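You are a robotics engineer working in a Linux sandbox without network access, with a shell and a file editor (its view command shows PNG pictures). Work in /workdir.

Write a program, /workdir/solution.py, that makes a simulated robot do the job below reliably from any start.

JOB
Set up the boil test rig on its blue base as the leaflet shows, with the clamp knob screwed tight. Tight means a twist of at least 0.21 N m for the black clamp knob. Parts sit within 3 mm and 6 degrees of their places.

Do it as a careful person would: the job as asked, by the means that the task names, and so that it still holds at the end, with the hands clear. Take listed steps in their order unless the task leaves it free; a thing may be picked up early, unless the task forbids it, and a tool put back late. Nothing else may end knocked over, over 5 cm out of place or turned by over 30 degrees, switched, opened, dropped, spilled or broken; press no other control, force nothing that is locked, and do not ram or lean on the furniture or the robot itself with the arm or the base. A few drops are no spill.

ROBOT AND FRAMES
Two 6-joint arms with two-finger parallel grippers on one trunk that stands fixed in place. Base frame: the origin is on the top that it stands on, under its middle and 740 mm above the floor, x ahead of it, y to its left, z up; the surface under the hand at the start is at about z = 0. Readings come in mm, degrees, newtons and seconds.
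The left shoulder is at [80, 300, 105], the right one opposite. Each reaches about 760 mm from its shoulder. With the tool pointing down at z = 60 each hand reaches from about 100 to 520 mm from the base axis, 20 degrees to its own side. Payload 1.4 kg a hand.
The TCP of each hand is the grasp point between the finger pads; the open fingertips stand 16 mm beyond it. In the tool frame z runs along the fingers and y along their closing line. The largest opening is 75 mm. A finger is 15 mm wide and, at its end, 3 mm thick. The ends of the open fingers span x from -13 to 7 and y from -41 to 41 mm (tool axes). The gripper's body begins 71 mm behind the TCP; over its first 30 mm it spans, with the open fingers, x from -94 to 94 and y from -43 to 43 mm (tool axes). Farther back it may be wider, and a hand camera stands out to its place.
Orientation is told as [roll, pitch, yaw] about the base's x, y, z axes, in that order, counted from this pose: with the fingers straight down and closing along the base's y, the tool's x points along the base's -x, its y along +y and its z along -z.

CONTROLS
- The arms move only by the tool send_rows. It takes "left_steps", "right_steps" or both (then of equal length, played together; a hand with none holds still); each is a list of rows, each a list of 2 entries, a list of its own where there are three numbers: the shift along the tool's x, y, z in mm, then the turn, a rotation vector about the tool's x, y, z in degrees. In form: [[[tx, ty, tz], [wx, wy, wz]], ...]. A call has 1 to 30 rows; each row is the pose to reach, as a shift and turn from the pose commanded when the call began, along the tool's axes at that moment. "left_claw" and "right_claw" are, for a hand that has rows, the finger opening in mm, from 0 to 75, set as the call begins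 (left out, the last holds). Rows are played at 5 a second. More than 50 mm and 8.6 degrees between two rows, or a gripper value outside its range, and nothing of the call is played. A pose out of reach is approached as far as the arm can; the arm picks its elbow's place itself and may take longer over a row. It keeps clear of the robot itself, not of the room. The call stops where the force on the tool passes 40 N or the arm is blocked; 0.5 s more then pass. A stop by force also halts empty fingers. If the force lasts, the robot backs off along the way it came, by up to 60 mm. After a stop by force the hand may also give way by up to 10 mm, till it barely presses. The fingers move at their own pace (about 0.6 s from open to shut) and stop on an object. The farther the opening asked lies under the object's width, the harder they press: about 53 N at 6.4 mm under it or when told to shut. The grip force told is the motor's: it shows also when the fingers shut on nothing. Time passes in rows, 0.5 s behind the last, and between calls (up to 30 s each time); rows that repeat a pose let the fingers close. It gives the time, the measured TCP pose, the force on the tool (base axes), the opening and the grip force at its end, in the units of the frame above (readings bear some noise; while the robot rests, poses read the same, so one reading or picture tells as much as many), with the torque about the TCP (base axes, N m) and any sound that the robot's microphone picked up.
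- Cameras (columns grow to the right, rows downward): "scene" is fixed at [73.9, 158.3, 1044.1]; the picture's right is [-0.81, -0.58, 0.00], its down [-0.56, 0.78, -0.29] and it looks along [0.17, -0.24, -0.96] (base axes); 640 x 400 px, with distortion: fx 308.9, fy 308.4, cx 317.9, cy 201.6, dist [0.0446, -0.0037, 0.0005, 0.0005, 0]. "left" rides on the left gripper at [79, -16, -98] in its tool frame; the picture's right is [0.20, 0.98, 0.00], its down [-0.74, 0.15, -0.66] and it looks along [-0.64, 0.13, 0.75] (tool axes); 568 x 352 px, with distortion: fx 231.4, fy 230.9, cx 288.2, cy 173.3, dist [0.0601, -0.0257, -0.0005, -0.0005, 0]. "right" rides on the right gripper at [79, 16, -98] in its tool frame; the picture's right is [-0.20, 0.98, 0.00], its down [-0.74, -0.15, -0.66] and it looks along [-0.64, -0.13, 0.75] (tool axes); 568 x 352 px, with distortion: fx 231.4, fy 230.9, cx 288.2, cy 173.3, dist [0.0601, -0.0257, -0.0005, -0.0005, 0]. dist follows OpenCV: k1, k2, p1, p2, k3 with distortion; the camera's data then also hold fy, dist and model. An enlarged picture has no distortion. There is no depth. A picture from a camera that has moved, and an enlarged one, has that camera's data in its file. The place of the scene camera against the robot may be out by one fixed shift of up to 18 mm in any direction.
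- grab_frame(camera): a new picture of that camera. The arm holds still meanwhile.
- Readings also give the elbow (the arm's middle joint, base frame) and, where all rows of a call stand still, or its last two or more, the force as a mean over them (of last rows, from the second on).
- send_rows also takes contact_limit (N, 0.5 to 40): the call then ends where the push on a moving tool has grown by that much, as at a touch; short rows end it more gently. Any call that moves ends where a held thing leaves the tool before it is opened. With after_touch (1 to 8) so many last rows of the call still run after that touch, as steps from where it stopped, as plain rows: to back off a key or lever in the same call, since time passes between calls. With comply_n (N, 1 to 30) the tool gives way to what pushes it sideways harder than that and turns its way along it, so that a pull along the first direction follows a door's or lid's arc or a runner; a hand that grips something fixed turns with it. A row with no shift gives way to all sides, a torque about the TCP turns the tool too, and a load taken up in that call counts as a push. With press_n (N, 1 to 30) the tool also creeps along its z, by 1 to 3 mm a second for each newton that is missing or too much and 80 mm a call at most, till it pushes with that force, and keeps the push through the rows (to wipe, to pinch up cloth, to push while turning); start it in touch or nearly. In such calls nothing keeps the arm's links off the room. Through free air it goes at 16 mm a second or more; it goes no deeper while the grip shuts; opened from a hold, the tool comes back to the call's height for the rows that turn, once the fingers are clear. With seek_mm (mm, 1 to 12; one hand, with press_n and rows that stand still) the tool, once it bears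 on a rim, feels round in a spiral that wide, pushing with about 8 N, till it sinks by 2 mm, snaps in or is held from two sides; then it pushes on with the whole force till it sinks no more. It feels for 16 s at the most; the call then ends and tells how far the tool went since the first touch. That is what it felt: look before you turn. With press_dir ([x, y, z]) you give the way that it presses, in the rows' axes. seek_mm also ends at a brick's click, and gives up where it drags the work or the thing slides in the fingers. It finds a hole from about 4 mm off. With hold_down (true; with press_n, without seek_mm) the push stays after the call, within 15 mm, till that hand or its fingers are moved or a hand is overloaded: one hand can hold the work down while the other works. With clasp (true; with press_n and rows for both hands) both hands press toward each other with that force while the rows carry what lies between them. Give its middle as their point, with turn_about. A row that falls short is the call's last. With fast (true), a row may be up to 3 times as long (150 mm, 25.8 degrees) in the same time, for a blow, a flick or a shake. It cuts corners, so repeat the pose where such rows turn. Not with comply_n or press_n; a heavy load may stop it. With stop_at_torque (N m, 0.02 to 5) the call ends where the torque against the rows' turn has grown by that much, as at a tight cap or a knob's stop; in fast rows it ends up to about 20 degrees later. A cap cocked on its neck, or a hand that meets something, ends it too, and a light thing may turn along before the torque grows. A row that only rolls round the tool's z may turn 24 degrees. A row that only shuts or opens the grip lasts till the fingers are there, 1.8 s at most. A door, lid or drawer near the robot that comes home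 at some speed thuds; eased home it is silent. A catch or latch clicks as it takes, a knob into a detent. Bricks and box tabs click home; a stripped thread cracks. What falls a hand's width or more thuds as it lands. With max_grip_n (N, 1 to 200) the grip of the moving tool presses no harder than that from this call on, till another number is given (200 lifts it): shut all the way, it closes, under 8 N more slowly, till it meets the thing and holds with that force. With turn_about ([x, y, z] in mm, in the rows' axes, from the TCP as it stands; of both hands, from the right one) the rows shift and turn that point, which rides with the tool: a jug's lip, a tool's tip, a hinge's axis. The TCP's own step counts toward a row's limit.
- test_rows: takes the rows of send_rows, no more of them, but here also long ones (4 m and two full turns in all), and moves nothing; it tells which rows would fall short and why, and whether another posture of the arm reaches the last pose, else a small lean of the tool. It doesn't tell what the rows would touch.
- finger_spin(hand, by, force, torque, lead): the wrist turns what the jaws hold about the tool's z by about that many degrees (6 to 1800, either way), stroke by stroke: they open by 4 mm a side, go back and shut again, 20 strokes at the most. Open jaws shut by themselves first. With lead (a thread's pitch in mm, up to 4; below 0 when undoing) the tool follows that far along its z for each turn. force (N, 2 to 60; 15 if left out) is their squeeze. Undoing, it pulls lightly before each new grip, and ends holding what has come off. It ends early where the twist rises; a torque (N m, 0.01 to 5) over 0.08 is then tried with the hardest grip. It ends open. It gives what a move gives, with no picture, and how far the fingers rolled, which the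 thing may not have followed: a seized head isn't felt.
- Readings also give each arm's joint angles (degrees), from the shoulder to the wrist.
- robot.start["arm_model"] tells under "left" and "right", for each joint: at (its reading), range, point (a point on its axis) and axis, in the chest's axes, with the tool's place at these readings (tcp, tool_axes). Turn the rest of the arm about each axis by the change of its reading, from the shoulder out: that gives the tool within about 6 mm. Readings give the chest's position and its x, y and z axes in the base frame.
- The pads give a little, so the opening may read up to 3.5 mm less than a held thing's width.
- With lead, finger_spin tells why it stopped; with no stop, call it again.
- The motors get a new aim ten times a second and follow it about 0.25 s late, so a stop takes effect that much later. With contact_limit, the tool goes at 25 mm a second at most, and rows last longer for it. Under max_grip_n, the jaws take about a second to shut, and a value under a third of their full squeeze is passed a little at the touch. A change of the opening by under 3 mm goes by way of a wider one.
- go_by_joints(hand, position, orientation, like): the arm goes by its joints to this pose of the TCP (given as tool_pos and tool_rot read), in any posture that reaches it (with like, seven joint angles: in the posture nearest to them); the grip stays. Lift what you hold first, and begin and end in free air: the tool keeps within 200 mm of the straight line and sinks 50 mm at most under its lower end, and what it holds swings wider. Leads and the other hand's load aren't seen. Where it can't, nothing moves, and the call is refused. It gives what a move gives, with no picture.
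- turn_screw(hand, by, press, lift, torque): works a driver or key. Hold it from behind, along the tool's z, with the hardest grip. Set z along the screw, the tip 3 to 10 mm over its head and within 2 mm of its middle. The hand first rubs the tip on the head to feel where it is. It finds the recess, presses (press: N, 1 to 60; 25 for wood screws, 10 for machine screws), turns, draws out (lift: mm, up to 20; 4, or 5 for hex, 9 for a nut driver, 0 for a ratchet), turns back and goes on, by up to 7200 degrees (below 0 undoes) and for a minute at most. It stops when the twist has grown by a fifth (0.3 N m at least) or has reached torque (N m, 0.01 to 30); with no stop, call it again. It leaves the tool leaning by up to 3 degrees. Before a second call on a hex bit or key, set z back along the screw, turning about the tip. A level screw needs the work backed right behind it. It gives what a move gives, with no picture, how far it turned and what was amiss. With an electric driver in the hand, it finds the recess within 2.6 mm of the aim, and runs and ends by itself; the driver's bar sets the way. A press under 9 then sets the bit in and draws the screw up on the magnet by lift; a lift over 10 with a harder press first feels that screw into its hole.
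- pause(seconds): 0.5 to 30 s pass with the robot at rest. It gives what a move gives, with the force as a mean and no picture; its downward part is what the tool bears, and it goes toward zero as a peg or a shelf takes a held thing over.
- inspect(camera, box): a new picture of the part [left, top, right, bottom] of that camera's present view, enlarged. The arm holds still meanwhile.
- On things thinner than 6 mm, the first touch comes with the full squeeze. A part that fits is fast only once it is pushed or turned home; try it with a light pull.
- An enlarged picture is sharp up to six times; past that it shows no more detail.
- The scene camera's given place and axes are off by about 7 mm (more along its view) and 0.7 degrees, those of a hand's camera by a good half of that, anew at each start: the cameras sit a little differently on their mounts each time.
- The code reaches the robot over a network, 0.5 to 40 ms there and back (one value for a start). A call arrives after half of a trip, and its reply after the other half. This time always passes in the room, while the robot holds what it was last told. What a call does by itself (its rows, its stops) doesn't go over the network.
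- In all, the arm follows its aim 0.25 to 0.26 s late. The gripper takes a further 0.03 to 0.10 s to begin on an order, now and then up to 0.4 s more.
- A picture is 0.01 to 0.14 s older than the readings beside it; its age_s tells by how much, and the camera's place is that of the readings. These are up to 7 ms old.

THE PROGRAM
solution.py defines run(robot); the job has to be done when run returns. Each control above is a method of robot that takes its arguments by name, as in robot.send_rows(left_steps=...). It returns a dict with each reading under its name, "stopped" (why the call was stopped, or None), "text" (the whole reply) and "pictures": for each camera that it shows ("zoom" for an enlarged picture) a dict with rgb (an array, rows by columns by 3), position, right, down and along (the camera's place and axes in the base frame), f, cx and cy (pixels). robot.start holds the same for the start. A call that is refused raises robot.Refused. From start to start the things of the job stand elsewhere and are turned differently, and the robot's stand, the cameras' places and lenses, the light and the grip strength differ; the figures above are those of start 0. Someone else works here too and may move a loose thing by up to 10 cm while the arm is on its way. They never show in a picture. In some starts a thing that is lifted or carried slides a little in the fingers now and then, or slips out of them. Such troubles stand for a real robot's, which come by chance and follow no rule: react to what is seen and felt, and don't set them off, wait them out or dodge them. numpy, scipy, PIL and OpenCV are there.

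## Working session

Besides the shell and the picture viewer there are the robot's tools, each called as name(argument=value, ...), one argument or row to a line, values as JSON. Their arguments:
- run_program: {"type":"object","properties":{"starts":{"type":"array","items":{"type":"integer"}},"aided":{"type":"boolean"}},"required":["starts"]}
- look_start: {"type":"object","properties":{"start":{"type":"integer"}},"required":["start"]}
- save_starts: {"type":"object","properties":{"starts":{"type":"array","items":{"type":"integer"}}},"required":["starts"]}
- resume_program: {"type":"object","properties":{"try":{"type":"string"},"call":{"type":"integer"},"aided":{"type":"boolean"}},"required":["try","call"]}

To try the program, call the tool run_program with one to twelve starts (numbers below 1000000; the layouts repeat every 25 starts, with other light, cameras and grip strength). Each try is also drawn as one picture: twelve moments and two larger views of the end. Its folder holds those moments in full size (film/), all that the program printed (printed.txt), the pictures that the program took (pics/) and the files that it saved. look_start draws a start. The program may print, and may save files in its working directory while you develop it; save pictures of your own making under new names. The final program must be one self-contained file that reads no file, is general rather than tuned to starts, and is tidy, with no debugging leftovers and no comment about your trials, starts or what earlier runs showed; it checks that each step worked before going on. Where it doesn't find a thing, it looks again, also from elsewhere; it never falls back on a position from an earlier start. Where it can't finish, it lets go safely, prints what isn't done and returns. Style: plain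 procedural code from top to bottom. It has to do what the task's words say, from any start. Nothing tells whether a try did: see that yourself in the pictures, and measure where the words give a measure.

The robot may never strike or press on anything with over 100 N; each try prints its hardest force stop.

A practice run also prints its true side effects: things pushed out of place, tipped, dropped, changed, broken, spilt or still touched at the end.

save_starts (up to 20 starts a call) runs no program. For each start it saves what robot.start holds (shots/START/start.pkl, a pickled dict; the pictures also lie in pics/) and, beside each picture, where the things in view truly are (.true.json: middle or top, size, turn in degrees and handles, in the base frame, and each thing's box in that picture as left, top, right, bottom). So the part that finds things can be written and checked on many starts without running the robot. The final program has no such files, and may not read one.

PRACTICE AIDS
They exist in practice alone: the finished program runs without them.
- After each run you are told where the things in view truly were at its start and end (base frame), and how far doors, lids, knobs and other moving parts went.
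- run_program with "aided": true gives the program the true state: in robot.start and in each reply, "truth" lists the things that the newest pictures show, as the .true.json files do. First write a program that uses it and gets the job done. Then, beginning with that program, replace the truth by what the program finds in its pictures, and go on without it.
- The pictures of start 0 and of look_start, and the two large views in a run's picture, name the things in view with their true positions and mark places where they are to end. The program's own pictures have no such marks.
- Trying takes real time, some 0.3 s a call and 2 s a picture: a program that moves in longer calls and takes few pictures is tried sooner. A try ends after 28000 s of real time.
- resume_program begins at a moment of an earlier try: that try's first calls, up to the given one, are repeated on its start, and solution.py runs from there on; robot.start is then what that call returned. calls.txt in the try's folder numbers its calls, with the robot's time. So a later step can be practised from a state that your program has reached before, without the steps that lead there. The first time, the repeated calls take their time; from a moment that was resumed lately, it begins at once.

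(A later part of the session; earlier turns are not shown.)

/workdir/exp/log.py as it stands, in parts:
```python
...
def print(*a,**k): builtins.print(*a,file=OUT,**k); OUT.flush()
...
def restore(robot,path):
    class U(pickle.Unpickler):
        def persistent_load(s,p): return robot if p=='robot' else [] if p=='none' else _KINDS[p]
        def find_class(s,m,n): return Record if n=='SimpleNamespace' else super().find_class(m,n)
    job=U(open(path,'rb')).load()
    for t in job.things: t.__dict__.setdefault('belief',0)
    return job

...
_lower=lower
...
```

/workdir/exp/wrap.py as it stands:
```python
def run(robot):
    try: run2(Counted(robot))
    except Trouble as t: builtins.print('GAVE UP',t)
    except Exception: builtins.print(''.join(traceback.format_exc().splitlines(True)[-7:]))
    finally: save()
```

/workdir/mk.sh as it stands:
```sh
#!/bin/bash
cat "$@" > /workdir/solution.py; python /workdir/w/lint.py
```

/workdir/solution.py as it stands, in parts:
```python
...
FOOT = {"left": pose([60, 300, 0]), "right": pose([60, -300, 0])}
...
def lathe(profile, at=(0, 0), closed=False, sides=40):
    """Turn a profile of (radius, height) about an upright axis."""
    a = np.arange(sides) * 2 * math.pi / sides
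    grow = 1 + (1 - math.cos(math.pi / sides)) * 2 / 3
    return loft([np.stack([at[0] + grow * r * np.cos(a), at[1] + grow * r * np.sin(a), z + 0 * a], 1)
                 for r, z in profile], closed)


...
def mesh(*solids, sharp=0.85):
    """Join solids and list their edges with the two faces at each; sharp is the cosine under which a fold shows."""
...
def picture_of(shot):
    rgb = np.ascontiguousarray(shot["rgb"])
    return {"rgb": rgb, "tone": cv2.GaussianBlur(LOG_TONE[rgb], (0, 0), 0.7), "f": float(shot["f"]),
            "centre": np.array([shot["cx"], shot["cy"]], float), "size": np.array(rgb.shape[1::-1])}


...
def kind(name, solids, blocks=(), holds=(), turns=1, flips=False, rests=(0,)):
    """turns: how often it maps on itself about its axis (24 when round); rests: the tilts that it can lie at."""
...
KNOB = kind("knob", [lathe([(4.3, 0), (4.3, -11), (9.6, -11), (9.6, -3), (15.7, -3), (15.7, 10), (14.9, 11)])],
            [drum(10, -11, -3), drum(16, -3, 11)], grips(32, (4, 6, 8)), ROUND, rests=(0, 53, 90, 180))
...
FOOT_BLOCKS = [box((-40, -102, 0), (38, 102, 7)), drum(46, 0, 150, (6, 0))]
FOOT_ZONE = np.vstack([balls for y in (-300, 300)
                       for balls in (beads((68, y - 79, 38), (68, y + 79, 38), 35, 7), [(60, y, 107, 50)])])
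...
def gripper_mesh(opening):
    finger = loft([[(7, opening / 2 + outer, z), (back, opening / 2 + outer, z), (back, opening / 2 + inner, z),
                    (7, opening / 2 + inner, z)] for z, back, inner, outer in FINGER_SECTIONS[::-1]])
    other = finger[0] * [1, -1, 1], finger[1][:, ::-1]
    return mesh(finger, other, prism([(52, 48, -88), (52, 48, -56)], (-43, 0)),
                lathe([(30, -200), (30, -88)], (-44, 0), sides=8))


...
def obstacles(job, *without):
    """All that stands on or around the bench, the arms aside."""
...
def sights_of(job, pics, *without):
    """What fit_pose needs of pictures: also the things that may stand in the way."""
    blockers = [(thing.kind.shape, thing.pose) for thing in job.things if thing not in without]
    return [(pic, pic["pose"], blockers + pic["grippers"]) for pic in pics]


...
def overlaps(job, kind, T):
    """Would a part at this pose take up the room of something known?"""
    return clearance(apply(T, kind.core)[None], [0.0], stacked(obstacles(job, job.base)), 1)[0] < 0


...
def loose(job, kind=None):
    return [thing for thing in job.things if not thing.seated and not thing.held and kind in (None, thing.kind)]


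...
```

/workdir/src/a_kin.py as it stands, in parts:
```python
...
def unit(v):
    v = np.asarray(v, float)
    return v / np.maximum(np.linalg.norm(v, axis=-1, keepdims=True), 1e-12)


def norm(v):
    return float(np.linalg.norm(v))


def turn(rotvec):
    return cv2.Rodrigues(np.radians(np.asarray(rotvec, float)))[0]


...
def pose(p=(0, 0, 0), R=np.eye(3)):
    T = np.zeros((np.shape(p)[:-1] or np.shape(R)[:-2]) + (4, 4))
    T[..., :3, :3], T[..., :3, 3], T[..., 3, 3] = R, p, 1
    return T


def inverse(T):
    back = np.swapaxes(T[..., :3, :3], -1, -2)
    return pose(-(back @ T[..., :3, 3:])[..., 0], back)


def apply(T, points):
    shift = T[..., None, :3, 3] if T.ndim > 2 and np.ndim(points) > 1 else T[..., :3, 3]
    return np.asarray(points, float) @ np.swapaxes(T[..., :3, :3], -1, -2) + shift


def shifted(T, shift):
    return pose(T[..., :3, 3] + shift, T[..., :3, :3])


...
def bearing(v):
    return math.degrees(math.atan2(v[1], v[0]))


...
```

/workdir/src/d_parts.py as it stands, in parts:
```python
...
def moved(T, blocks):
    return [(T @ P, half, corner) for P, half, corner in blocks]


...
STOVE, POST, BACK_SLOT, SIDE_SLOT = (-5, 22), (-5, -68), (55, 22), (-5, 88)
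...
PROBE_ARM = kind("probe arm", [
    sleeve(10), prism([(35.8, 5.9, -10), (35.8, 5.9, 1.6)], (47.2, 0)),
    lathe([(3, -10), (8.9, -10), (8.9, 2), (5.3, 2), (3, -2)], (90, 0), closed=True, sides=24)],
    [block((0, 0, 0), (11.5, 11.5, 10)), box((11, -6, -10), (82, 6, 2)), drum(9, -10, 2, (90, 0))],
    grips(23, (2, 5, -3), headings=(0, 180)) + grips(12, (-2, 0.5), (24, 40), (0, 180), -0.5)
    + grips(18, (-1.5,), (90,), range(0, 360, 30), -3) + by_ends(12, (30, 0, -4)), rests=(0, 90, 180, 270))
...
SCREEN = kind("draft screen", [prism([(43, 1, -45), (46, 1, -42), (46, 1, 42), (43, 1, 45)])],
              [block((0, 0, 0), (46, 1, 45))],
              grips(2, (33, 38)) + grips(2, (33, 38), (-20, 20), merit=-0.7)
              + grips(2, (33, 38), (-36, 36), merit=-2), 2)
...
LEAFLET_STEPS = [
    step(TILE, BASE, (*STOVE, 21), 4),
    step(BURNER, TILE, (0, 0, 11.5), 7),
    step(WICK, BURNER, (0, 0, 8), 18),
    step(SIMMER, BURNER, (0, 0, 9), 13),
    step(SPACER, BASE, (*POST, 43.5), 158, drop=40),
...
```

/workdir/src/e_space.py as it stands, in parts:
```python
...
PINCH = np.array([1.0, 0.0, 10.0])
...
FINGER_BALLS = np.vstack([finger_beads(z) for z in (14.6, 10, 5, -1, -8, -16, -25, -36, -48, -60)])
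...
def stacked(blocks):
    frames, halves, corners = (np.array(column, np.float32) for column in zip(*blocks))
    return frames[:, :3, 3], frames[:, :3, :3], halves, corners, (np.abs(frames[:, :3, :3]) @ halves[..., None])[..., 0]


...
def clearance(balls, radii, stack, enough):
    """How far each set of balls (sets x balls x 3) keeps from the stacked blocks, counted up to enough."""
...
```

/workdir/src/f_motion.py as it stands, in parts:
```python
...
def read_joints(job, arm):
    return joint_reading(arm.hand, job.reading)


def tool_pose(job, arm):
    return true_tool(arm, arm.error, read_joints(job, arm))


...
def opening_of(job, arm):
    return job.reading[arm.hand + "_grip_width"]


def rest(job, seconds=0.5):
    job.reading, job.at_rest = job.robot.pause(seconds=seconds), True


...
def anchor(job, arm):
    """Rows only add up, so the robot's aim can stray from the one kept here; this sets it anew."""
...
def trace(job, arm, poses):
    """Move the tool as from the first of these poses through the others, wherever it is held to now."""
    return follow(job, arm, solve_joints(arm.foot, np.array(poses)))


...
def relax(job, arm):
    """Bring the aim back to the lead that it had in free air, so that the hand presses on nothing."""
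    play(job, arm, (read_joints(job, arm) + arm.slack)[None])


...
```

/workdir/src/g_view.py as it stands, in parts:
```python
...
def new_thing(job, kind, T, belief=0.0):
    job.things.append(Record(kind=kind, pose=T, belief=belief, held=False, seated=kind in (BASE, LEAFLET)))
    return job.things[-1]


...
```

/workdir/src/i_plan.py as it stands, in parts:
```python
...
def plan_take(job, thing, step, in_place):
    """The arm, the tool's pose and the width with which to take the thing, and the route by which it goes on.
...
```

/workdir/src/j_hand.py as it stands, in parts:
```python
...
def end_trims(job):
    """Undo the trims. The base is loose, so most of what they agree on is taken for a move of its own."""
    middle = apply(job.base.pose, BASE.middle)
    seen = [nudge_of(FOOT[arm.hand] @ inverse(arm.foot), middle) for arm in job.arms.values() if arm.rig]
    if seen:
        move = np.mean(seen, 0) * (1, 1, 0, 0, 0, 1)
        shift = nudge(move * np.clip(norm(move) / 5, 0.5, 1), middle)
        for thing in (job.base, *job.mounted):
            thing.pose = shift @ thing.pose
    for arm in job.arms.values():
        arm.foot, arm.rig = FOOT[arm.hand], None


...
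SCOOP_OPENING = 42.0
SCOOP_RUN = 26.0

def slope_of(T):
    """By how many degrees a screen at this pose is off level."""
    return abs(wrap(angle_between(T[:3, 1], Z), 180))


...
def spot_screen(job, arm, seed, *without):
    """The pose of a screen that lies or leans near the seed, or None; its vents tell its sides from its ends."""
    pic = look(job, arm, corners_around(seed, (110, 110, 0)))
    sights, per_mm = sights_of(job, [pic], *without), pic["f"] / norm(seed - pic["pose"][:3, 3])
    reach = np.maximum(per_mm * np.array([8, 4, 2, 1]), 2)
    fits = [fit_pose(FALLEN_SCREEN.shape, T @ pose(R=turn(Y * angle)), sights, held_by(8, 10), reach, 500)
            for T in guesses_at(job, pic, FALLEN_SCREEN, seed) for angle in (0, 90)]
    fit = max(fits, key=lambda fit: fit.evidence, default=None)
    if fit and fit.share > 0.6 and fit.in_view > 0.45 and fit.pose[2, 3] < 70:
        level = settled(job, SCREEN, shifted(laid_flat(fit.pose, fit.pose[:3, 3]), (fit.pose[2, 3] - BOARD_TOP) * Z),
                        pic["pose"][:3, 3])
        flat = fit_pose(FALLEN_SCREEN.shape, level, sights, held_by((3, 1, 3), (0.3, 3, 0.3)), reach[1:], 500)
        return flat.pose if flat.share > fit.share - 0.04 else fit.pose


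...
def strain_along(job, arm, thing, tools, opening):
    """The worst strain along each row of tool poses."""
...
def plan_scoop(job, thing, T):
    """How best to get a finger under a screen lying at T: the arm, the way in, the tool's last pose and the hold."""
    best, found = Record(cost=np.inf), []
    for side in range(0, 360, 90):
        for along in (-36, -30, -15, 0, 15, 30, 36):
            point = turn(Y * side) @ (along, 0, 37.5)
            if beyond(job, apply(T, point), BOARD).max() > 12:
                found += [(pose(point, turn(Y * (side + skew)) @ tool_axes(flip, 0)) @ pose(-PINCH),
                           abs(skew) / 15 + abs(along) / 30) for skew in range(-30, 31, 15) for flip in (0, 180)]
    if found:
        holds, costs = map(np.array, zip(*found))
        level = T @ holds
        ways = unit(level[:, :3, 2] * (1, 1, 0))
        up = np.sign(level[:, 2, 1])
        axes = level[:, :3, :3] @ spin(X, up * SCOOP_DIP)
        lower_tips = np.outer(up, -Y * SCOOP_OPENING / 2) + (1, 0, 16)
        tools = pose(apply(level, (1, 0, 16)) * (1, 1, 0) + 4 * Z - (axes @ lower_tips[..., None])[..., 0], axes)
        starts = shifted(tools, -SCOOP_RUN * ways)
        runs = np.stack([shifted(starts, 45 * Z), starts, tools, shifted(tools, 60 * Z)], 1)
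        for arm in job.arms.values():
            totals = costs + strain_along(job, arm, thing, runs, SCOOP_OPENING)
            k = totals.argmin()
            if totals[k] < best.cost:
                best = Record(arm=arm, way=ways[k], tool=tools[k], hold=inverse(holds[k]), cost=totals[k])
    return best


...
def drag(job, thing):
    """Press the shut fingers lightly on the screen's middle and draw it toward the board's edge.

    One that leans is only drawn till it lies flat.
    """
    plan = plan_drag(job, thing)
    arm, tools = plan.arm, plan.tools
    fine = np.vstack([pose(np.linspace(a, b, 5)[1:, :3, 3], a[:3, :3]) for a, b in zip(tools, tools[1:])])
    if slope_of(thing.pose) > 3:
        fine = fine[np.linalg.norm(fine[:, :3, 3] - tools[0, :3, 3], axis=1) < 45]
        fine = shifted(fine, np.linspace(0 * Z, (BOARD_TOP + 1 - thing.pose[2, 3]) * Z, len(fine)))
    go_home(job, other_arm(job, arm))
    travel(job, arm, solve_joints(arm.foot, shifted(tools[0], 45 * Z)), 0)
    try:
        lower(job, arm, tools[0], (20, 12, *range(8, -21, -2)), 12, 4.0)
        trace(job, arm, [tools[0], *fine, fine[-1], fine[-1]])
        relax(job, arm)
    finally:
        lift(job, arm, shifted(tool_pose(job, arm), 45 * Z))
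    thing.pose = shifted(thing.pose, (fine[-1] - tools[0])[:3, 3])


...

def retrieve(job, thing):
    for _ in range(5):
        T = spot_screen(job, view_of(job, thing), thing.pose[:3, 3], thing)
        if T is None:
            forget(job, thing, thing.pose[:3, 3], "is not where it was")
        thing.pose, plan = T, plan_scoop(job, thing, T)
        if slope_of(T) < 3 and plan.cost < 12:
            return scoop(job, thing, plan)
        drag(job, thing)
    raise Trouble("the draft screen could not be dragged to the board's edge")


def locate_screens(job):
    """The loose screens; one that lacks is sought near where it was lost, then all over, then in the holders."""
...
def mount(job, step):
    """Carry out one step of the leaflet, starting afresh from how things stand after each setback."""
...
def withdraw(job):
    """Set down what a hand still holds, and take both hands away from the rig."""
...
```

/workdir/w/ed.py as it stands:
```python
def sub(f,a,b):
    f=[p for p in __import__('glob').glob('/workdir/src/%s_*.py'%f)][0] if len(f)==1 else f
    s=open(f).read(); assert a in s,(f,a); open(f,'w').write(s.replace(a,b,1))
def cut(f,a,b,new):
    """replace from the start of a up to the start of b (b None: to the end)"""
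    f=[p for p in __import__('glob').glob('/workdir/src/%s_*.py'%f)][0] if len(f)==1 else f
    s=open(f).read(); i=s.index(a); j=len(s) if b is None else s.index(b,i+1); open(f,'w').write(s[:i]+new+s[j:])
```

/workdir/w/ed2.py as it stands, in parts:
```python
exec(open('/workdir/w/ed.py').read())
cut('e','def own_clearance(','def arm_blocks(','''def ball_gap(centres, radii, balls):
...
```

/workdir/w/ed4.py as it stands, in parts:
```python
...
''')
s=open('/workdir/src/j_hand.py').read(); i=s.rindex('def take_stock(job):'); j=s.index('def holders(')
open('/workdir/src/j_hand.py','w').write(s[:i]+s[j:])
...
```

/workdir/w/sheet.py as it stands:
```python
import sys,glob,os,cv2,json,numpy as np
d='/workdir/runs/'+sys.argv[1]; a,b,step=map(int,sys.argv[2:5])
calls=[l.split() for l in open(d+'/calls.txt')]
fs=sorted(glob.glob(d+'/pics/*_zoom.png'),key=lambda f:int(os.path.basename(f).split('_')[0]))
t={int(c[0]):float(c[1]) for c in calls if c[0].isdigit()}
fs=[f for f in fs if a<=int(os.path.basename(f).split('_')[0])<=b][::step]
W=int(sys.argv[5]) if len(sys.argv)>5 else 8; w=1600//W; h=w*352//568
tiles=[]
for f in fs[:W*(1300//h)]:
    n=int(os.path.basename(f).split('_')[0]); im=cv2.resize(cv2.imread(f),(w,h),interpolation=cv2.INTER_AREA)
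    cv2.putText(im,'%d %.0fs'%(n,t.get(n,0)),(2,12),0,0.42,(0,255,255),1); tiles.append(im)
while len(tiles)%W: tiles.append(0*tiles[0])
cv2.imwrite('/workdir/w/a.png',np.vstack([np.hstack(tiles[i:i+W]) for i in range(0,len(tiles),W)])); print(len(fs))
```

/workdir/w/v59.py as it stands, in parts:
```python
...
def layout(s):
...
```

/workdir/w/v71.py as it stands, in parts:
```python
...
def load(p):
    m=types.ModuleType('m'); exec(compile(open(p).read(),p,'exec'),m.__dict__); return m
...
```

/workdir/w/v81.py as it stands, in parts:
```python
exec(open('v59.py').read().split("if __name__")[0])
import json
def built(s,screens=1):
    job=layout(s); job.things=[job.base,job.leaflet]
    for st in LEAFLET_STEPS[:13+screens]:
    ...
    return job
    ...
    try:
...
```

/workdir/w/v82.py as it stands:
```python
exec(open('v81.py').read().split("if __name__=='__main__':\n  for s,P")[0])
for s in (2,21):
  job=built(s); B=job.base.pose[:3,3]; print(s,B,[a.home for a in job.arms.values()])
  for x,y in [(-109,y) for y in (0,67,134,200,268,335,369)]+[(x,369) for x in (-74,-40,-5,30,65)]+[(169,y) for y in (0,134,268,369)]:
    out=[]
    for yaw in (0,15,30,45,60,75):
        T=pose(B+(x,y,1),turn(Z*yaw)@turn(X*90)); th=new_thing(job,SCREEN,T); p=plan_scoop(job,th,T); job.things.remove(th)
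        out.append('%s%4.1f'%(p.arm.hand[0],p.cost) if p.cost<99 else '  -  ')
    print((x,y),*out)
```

```bash
cd /workdir; python - <<'E'
exec(open('/workdir/w/ed.py').read())
sub('j','for skew in range(-30, 31, 15)','for skew in range(-45, 46, 15)')
sub('j','SCOOP_RUN = 26.0','SCOOP_RUN = 34.0')
sub('j','''        for arm in job.arms.values():
            totals = costs + strain_along(job, arm, thing, runs, SCOOP_OPENING)
''','''        fingers = FINGER_BALLS + [0, SCOOP_OPENING / 2, 0, 0]
        lower_fingers = apply(tools, fingers[:, :3] * np.outer(-up, Y)[:, None] + fingers[:, :3] * (1, 0, 1))
        costs -= 1.5 * clearance(lower_fingers, fingers[:, 3], stacked(moved(T, SCREEN.blocks)), 0)
        for arm in job.arms.values():
            totals = costs + strain_along(job, arm, thing, runs, SCOOP_OPENING)
''')
E
cd w; python v82.py; python v81.py
cat > ../exp/e31.py <<'E'
CK={202:'/workdir/runs/044_start202/ck_0_104.pkl',221:'/workdir/runs/044_start221/ck_0_118.pkl'}
def lower(job,arm,T,rises,steer,push=5.0):
    left=_lower(job,arm,T,rises,steer,push); print('   lower left %.1f'%left,job.reading[arm.hand+'_wrist_force']); return left
_spot_screen=spot_screen
def spot_screen(job,arm,seed,*w):
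    T=_spot_screen(job,arm,seed,*w); print('%.0f spot'%job.reading['time'],job.robot.calls,seed.round(),None if T is None else (T[:3,3].round(1),'slope %.1f yaw %.1f'%(slope_of(T),bearing(T[:3,0])))); return T
_drag=drag
def drag(job,thing):
    a=thing.pose[:3,3]; _drag(job,thing); print('%.0f dragged'%job.reading['time'],job.robot.calls,a.round(),thing.pose[:3,3].round())
_scoop=scoop
def scoop(job,thing,plan):
    print('%.0f scoop'%job.reading['time'],job.robot.calls,plan.arm.hand,'%.1f'%plan.cost,plan.way,apply(inverse(plan.hold),PINCH)); _scoop(job,thing,plan); print('   holds',apply(inverse(plan.arm.hold),PINCH),plan.arm.hold[:3,1],plan.arm.tries_left,job.robot.calls)
_pass_on=pass_on
def pass_on(job,giver,plan):
    print(f"{job.reading['time']:.0f} s pass to {plan.arm.hand[0]} cost {plan.cost:.1f} call {job.robot.calls}"); _pass_on(job,giver,plan)
def run2(robot):
    s=START; job=restore(robot,CK[s]); job.things=[job.base,job.leaflet]; job.reading=robot.start; job.wide_views=[]
    for st in LEAFLET_STEPS[:14]:
        t=new_thing(job,st.kind,job.base.pose@st.place); t.seated=True; job.mounted.append(t)
    job.mounted[11].pose=job.base.pose@pose((*POST,183)); job.tight=True; job.last_place=np.array(LAST)
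    rest(job)
    for arm in job.arms.values():
        arm.aim=read_joints(job,arm); arm.meant=None; anchor(job,arm)
    print([ (tool_pose(job,a)[:3,3].round(),opening_of(job,a)) for a in job.arms.values()])
    try: mount(job,LEAFLET_STEPS[14]); builtins.print('ALL DONE')
    except Trouble as t: builtins.print('GAVE UP',t)
    withdraw(job)
E
cd ..; echo "START=202; LAST=(380,230,0.)" > exp/cfg.py; ./mk.sh src/[a-j]_*.py exp/log.py exp/wrap.py exp/e31.py exp/cfg.py; python w/sheet.py runs/043_start202 1520 1625 1 10
```

```text
2 [314.  80.   9.] [array([ 29.17, -36.  ,  12.  ,  66.  ,   0.  ,   0.  ]), array([ -0., -36.,  12.,  66.,   0.,   0.])]
(-109, 0) l13.7   -   r10.8 r 9.5 r 9.0 r 8.3
(-109, 67) r 1.8 r 4.3 r 5.6 r 4.6 r 4.0 r 1.0
(-109, 134) r 1.4 r 3.7 r 6.1 r 4.8 r 3.8 r 1.0
(-109, 200)   -     -     -     -     -     -  
(-109, 268)   -     -     -     -     -     -  
(-109, 335) l13.7   -     -     -     -   l10.5
(-109, 369) l11.0 l17.4 l 8.0 l 8.0 l 7.1 l 7.4
(-74, 369) l 6.1 l 8.6 l 6.9 l 6.1 l 3.6 l 2.6
(-40, 369) l 3.7 l 7.4 l 6.9 l 5.9 l 3.6 l 2.3
(-5, 369) l 2.7 l 6.0 l 6.9 l 5.9 l 3.7 l 2.2
(30, 369) l 2.4 l 5.6 l 6.9 l 5.9 l 3.7 l 2.2
(65, 369) l 2.2 l 5.4 l 6.6 l 5.6 l 3.4 l 2.0
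(169, 0)   -     -     -     -     -     -  
(169, 134)   -     -     -     -   l10.2   -  
(169, 268)   -     -     -     -     -     -  
(169, 369) l 1.5 l 4.6 l 6.2 l 5.2 l 2.9 l 1.5
21 [314. -20.   9.] [array([  8.33, -36.  ,  12.  ,  66.  ,   0.  ,   0.  ]), array([-16.67, -36.  ,  12.  ,  66.  ,   0.  ,   0.  ])]
(-109, 0)   -     -   r21.5   -     -     -  
(-109, 67) l13.7   -   l13.3 l25.5 l10.0 l14.3
(-109, 134) r 3.1 r 6.1 r 7.4 r 3.3 r 6.0 r 2.0
(-109, 200) r 3.7 r 5.8 r 5.6 r 4.6 r 3.5 r 1.0
(-109, 268) r12.3 r 8.1   -   r11.4 r 9.5 r19.4
(-109, 335)   -     -     -     -     -     -  
(-109, 369)   -     -     -     -     -     -  
(-74, 369)   -     -     -     -     -     -  
(-40, 369)   -     -   l15.9 l13.1 l38.3   -  
(-5, 369)   -     -   l 7.5 l 6.9 l 5.3 l 6.0
(30, 369) l 5.9 l 7.4 l 6.7 l 5.9 l 3.4 l 2.3
(65, 369) l 5.5 l 7.0 l 6.4 l 5.6 l 3.2 l 2.0
(169, 0)   -     -     -     -     -     -  
(169, 134)   -     -     -     -     -     -  
(169, 268)   -     -     -     -   l 9.3 l13.7
(169, 369) l 1.7 l 5.2 l 5.7 l 2.5 l 2.4 l 1.0
2 [314.  80.] (341, 268, 10) drag left 9.3 [205. 214.  10.] 9 scoop right 6.1 [0.26 0.97 0.  ] [ 0.24  0.9  -0.37] [-37.5   0.   15. ] [ 84.  29.  44. -51.   8. -87.] 0.7s
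21 [314. -20.] (377, 165, 17) drag left 5.1 [205. 148.  17.] 9 scoop right 2.2 [0. 1. 0.] [ 0.    0.93 -0.37] [-37.5  -0.  -36. ] [ 76.  18.  64. -60. -13. -95.] 0.7s
2 [314.  80.] (360, 380, 10) drag left 5.4 [274. 449.  10.] 7 scoop left 3.6 [0.98 0.17 0.  ] [ 0.91  0.16 -0.37] [-37.5  -0.  -36. ] [ 87.   1.  70. -11.  65. -32.] 0.6s
21 [314. -20.] (300, 150, 10) drag left 5.7 [205. 114.  10.] 8 scoop right 3.2 [0.71 0.71 0.  ] [ 0.66  0.66 -0.37] [-37.5   0.  -15. ] [ 83.  16.  64. -54.  35. 107.] 0.7s
5 [314.  80.] (380, 200, 10) drag left 14.9 [274. 449.  10.] 14 scoop left 2.1 [ 0.94 -0.34  0.  ] [ 0.87 -0.32 -0.37] [ 15.   -0.  -37.5] [79. 25. 36. 50. 66. 22.] 0.8s
7 [314.  80.] (440, 60, 10) drag right 9.5 [ 205. -155.   10.] 16 scoop left 1.6 [-0. -1.  0.] [-0.   -0.93 -0.37] [-30.    0.  -37.5] [-75.  19.  62. -59.  14.  96.] 0.8s
Traceback (most recent call last):
  File "/workdir/w/sheet.py", line 3, in <module>
    calls=[l.split() for l in open(d+'/calls.txt')]
                              ~~~~^^^^^^^^^^^^^^^^
FileNotFoundError: [Errno 2] No such file or directory: '/workdir/runs/runs/043_start202/calls.txt'
```

View /workdir/w/a.png

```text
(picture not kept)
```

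resume_program(
  try="043_start202",
  call=1640,
)

```text
start 202: the program ran to its end; ended at 2273 s after 148 calls; force stops 0; side effects: none; picture: runs/045_start202/film.png
truly, at the start (base frame, mm): round heat tile middle [359.0, 419.0, 16.0], turned 87.0 degrees; brass test burner middle [374.0, 350.0, 20.0], turned -108.0 degrees; white wick roll middle [520.0, 316.0, 11.0], turned 90.0 degrees; copper simmer ring middle [399.0, -78.0, 15.0], turned -82.0 degrees; black spacer middle [318.0, -261.0, 39.0], turned -28.0 degrees; black spacer middle [268.0, -282.0, 39.0], turned -163.0 degrees; red pot ring middle [39.0, -140.0, 10.0], turned 6.0 degrees; small test pot middle [130.0, 162.0, 25.0], turned -16.0 degrees; cork lid middle [361.0, 511.0, 9.0], turned -54.0 degrees; orange probe bung middle [199.0, 8.0, 18.0], turned 139.0 degrees; green probe arm middle [470.0, -257.0, 19.0], turned -89.0 degrees; dial thermometer middle [180.0, -67.0, 21.0], turned -147.0 degrees; draft screen middle [425.0, 255.0, 54.0], turned -90.0 degrees; draft screen middle [425.0, 380.0, 54.0], turned -90.0 degrees; black clamp knob middle [216.0, -361.0, 11.0], turned 31.0 degrees; boil test rig board middle [344.0, 80.0, 25.0], turned -90.0 degrees
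truly, at the end (base frame, mm): round heat tile middle [310.0, 102.0, 30.0], turned -116.0 degrees; brass test burner middle [310.0, 102.0, 42.0], turned 113.0 degrees; white wick roll middle [311.0, 102.0, 49.0], turned -46.0 degrees; copper simmer ring middle [309.0, 102.0, 50.0], turned -112.0 degrees; black spacer middle [309.0, 12.0, 131.0], turned 0.0 degrees; black spacer middle [309.0, 12.0, 52.0], turned 180.0 degrees; red pot ring middle [308.0, 68.0, 92.0], turned -90.0 degrees; small test pot middle [308.0, 102.0, 111.0], turned -31.0 degrees; cork lid middle [308.0, 101.0, 138.0], turned -130.0 degrees; orange probe bung middle [308.0, 101.0, 147.0], turned 35.0 degrees; green probe arm middle [309.0, 56.0, 171.0], turned -91.0 degrees; dial thermometer middle [309.0, 103.0, 141.0], turned 126.0 degrees; draft screen middle [369.0, 102.0, 68.0], turned -90.0 degrees; draft screen middle [309.0, 166.0, 68.0], turned 0.0 degrees; black clamp knob middle [308.0, 12.0, 192.0], turned -26.0 degrees; blue rig base middle [314.0, 80.0, 102.0], turned -90.0 degrees
ALL DONE
```

```bash
cd /workdir; d=$(ls -d runs/* | tail -1); echo $d; cat $d/out.txt | cut -c1-200; cat $d/printed.txt
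```

```text
runs/045_start202
[(array([430., 338., 124.]), 15.1), (array([ 276., -299.,  282.]), 15.4)]
2067 spot 7 [383. 259.  14.] (array([340.3, 267.9,  10.6]), 'slope 0.0 yaw 29.8')
2071 spot 10 [340. 268.  11.] (array([340.8, 267.8,  10.6]), 'slope 0.1 yaw 29.9')
   lower left 0.2 [2.1, 0.1, 22.4]
2095 dragged 25 [341. 268.  11.] [205. 213.  11.]
2098 spot 28 [205. 213.  11.] (array([222.1, 225.6,  10.7]), 'slope 0.1 yaw -142.8')
   lower left -1.4 [1.9, 0.5, 25.2]
2116 dragged 42 [222. 226.  11.] [205. 213.  11.]
2122 spot 45 [205. 213.  11.] (array([219.9, 225.3,  10.5]), 'slope 0.0 yaw 37.3')
2122 scoop 45 right 7.4 [0.13 0.99 0.  ] [-37.5   0.  -15. ]
   lower left -0.0 [0.1, -1.6, 2.7]
   holds [-39.61  -0.55  14.99] [-0.01  1.    0.01] 3 66
2156 s pass to l cost 4.4 call 66
  ! the draft screen is not where it was
2175 s pass to l cost 5.0 call 75
  ! the draft screen has slid in the fingers
   lower left -1.4 [-4.3, 0.5, 9.1]
   left -1.4/0 2   seen 0.76 0.69 misfit 0.9 [ 0.1 -2.  -0.4  3.2  0.6  0.1]
cpu 23
ALL DONE
```

```bash
cd /workdir; python - <<'E'
exec(open('/workdir/w/ed.py').read())
sub('j','''        lower(job, arm, tools[0], (20, 12, *range(8, -21, -2)), 12, 4.0)
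        trace(job, arm, [tools[0], *fine, fine[-1], fine[-1]])
        relax(job, arm)
''','''        lower(job, arm, tools[0], (20, 12, *np.arange(8, -21, -1.5)), 12, 2.0)
        drawn = trace(job, arm, [tools[0], *fine, fine[-1], fine[-1]])
        for _ in range(3):
            now = tool_pose(job, arm)
            lag = (apply(fine[-1], TIPS) - apply(now, TIPS)) * (1, 1, 0)
            if drawn and norm(lag) > 3:
                drawn = trace(job, arm, shifted(now, np.outer((0, 0.4, 0.8, 0.8, 0.8), unit(lag) * min(norm(lag), 14))))
        relax(job, arm)
''')
s=open('/workdir/src/j_hand.py').read()
s=s.replace('SCOOP_RUN = 34.0\n','SCOOP_RUN = 34.0\nTIPS = np.array([1.0, 0.0, 16.0])\n').replace('(1, 0, 16)','TIPS').replace('(axes @ TIPS)[:, None]','(axes @ TIPS)[:, None]')
open('/workdir/src/j_hand.py','w').write(s)
E
grep -n "TIPS" src/j_hand.py; ./mk.sh src/[a-j]_*.py exp/log.py exp/wrap.py exp/e31.py exp/cfg.py
cd w; cat > v83.py <<'E'
exec(open('v81.py').read().split("if __name__=='__main__':\n  for s,P")[0])
job=layout(10); job.things=[job.base,job.leaflet]
for st in LEAFLET_STEPS[:10]:
    t=new_thing(job,st.kind,job.base.pose@st.place); t.seated=True; job.mounted.append(t)
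T=pose((141,-341,10),turn(Z*137)); th=new_thing(job,PROBE_ARM,T); t0=time.time(); p=plan_take(job,th,LEAFLET_STEPS[10],False); print(p.cost,getattr(p,'route',0),time.time()-t0)
E
timeout 60 python v83.py
```

```text
597:TIPS = np.array([1.0, 0.0, 16.0])
662:        lower_tips = np.outer(up, -Y * SCOOP_OPENING / 2) + TIPS
663:        tools = pose(apply(level, TIPS) * (1, 1, 0) + 4 * Z - (axes @ lower_tips[..., None])[..., 0], axes)
707:            tools = pose(spots - (axes @ TIPS)[:, None], axes[:, None] + 0 * spots[..., None])
736:            lag = (apply(fine[-1], TIPS) - apply(now, TIPS)) * (1, 1, 0)
13.52012005130966 bench 5.626928806304932
```

resume_program(
  try="043_start202",
  call=1640,
)

```text
start 202: the program ran to its end; ended at 2267 s after 149 calls; force stops 0; side effects: none; picture: runs/046_start202/film.png
truly, at the start (base frame, mm): round heat tile middle [359.0, 419.0, 16.0], turned 87.0 degrees; brass test burner middle [374.0, 350.0, 20.0], turned -108.0 degrees; white wick roll middle [520.0, 316.0, 11.0], turned 90.0 degrees; copper simmer ring middle [399.0, -78.0, 15.0], turned -82.0 degrees; black spacer middle [318.0, -261.0, 39.0], turned -28.0 degrees; black spacer middle [268.0, -282.0, 39.0], turned -163.0 degrees; red pot ring middle [39.0, -140.0, 10.0], turned 6.0 degrees; small test pot middle [130.0, 162.0, 25.0], turned -16.0 degrees; cork lid middle [361.0, 511.0, 9.0], turned -54.0 degrees; orange probe bung middle [199.0, 8.0, 18.0], turned 139.0 degrees; green probe arm middle [470.0, -257.0, 19.0], turned -89.0 degrees; dial thermometer middle [180.0, -67.0, 21.0], turned -147.0 degrees; draft screen middle [425.0, 255.0, 54.0], turned -90.0 degrees; draft screen middle [425.0, 380.0, 54.0],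 turned -90.0 degrees; black clamp knob middle [216.0, -361.0, 11.0], turned 31.0 degrees; boil test rig board middle [344.0, 80.0, 25.0], turned -90.0 degrees
truly, at the end (base frame, mm): round heat tile middle [310.0, 102.0, 30.0], turned -116.0 degrees; copper simmer ring middle [309.0, 102.0, 50.0], turned -112.0 degrees; black spacer middle [309.0, 12.0, 131.0], turned 0.0 degrees; black spacer middle [309.0, 12.0, 52.0], turned 180.0 degrees; red pot ring middle [308.0, 68.0, 92.0], turned -90.0 degrees; small test pot middle [309.0, 102.0, 111.0], turned -31.0 degrees; cork lid middle [308.0, 101.0, 138.0], turned -130.0 degrees; orange probe bung middle [308.0, 101.0, 147.0], turned 35.0 degrees; green probe arm middle [309.0, 56.0, 171.0], turned -91.0 degrees; dial thermometer middle [309.0, 103.0, 141.0], turned 126.0 degrees; draft screen middle [369.0, 102.0, 68.0], turned -90.0 degrees; draft screen middle [309.0, 166.0, 68.0], turned 0.0 degrees; black clamp knob middle [308.0, 12.0, 192.0], turned -26.0 degrees; blue rig base middle [314.0, 80.0, 102.0], turned -90.0 degrees; boil test rig board middle [344.0, 80.0, 25.0], turned -90.0 degrees
ALL DONE
```

```bash
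cd /workdir; d=$(ls -d runs/* | tail -1); echo $d; cat $d/out.txt | cut -c1-200; cat $d/printed.txt
```

```text
runs/046_start202
[(array([430., 338., 124.]), 15.1), (array([ 276., -299.,  282.]), 15.4)]
2067 spot 7 [382. 259.  14.] (array([340.3, 267.9,  10.5]), 'slope 0.0 yaw 29.8')
2071 spot 10 [340. 268.  11.] (array([340.8, 267.7,  10.3]), 'slope 0.1 yaw 29.8')
   lower left 0.9 [1.4, 0.8, 14.8]
2099 dragged 27 [341. 268.  10.] [205. 213.  10.]
2102 spot 30 [205. 213.  10.] (array([204. , 215.7,  10.6]), 'slope 0.0 yaw -146.9')
2102 scoop 30 right 5.7 [ 0.21  0.98 -0.  ] [37.5 -0.  -0. ]
   lower left -0.3 [-0.1, -1.8, 3.2]
  ! the draft screen slipped out of the fingers
2138 spot 54 [206.  47.  14.] (array([196.2,  78.8,  57.3]), 'slope 86.5 yaw -126.7')
2138 s draft screen l 3.6    ! the fingers missed the draft screen
2168 s draft screen l 3.7    ! the draft screen is not where it was
2178 spot 83 [168. 222.  14.] (array([209.5, 215.5,  10.3]), 'slope 0.0 yaw -148.8')
2183 spot 86 [210. 216.  10.] (array([209.7, 216.3,  10.3]), 'slope 0.1 yaw -148.7')
2183 scoop 86 right 6.0 [0.24 0.97 0.  ] [37.5 -0.  -0. ]
   lower left -0.3 [-0.9, -1.0, 2.8]
   holds [38.2   0.3  -0.43] [-0.01  1.   -0.  ] 3 107
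   lower left -0.9 [-0.8, -2.0, 0.9]
   left -0.9/0 2   seen 0.83 0.77 misfit 0.1 [-0.  -0.2  0.2  0.3  0.  -0.1]
cpu 21
ALL DONE
```

```bash
cd /workdir; python - <<'E'
exec(open('/workdir/w/ed.py').read())
sub('j','''    if fit and fit.share > 0.6 and fit.in_view > 0.45 and fit.pose[2, 3] < 70:
''','''    facing = fit and abs(fit.pose[:3, 1] @ unit(seed - pic["pose"][:3, 3])) > 0.4
    if facing and fit.share > 0.6 and fit.in_view > 0.45 and fit.evidence > 60 and fit.pose[2, 3] < 70:
''')
sub('e','FOOT_ZONE = ','FOOT_SHAPE = mesh(lathe([(42, 0), (42, 150)], (6, 0), sides=12))\nFOOT_ZONE = ')
sub('g','''    blockers = [(thing.kind.shape, thing.pose) for thing in job.things if thing not in without]
''','''    blockers = [(thing.kind.shape, thing.pose) for thing in job.things if thing not in without]
    blockers += [(FOOT_SHAPE, foot) for foot in FOOT.values()]
''')
sub('h','''    """Would a part at this pose take up the room of something known?"""
    return clearance(apply(T, kind.core)[None], [0.0], stacked(obstacles(job, job.base)), 1)[0] < 0
''','''    """Would a part at this pose take up the room of something known? A long one that fell may reach under a foot."""
    core = apply(T, kind.core)
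    if job.setbacks and kind.radius > 40:
        at_foot = np.min([np.linalg.norm((core - foot[:3, 3])[:, :2], axis=1) for foot in FOOT.values()], 0) < 56
        core = core[~at_foot] if at_foot.mean() < 0.6 else core
    return clearance(core[None], [0.0], stacked(obstacles(job, job.base)), 1)[0] < 0
''')
sub('j','''def retrieve(job, thing):
''','''def retrieve(job, thing):
    """Look where the fallen screen lies, and drag it till it can be scooped up."""
''')
E
./mk.sh src/*.py; python w/wrapper.py; cp solution.py w/solution_047.py; cp -r src w/src_bak13
cd w; cat > v84.py <<'E'
exec(open('v81.py').read().split("if __name__=='__main__':\n  for s,P")[0])
job=layout(10); T=pose((141,-341,10),turn(Z*137)); job.things=[job.base,job.leaflet]
print(overlaps(job,PROBE_ARM,T)); job.setbacks=1; print(overlaps(job,PROBE_ARM,T), overlaps(job,KNOB,pose((60,-300,11))))
job=layout(2); job.mounted=[0]*13; job.things=[t for t in job.things if t.seated or t.kind is SCREEN]; print(len(locate_screens(job)),[slope_of(t.pose) for t in loose(job)])
L=[e for e in load(46) if e['tag']=='pic' and e['by']=='spot_screen']; job=built(2)
for e in L:
    p=e['pic']; pic=picture_of(dict(rgb=cv2.imdecode(p['jpg'],1),f=p['f'],cx=p['centre'][0],cy=p['centre'][1])); pic.update(pose=p['pose'],grippers=[(gripper_mesh(a['opening']),a['tool']) for a in e['state']['arms'].values()])
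    C=p['pose']; ray=C[:3,:3]@np.append((pic['size']/2-pic['centre'])/pic['f'],1); seed=C[:3,3]+ray*(12-C[2,3])/ray[2]
    look=lambda *a: pic
    T=spot_screen(job,None,seed); print(e['call'],seed.round(),None if T is None else (T[:3,3].round(),round(slope_of(T))))
E
timeout 40 python v84.py
```

```text
True
True True
2 [90.0, 90.0]
7 [365. 261.  12.] (array([340., 268.,  11.]), 0)
10 [430. 332.  12.] None
30 [328. 186.  12.] None
54 [125. 253.  12.] None
83 [180. 245.  12.] (array([210., 216.,  10.]), 0)
86 [274. 272.  12.] (array([210., 216.,  10.]), 0)
```

```bash
cd /workdir; sed -i 's/at_foot.mean() < 0.6/at_foot.mean() < 0.7/' src/h_survey.py; ./mk.sh src/*.py; python w/wrapper.py; cp solution.py w/solution_047.py; cd w; sed -i 's/^    look=lambda/    seed=np.array({7:(382,259,14),10:(340,268,11),30:(205,213,10),54:(206,47,14),83:(168,222,14),86:(210,216,10)}[e["call"]],float); look=lambda/' v84.py; timeout 40 python v84.py; cd ..; python -c "import solution"; grep -c "open(\|pickle" solution.py
```

```text
True
False True
2 [90.0, 90.0]
7 [382. 259.  14.] (array([340., 268.,  11.]), 0)
10 [340. 268.  11.] (array([341., 268.,  10.]), 0)
30 [205. 213.  10.] (array([204., 216.,  11.]), 0)
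54 [206.  47.  14.] None
83 [168. 222.  14.] (array([210., 216.,  10.]), 0)
86 [210. 216.  10.] (array([210., 216.,  10.]), 0)
2
```

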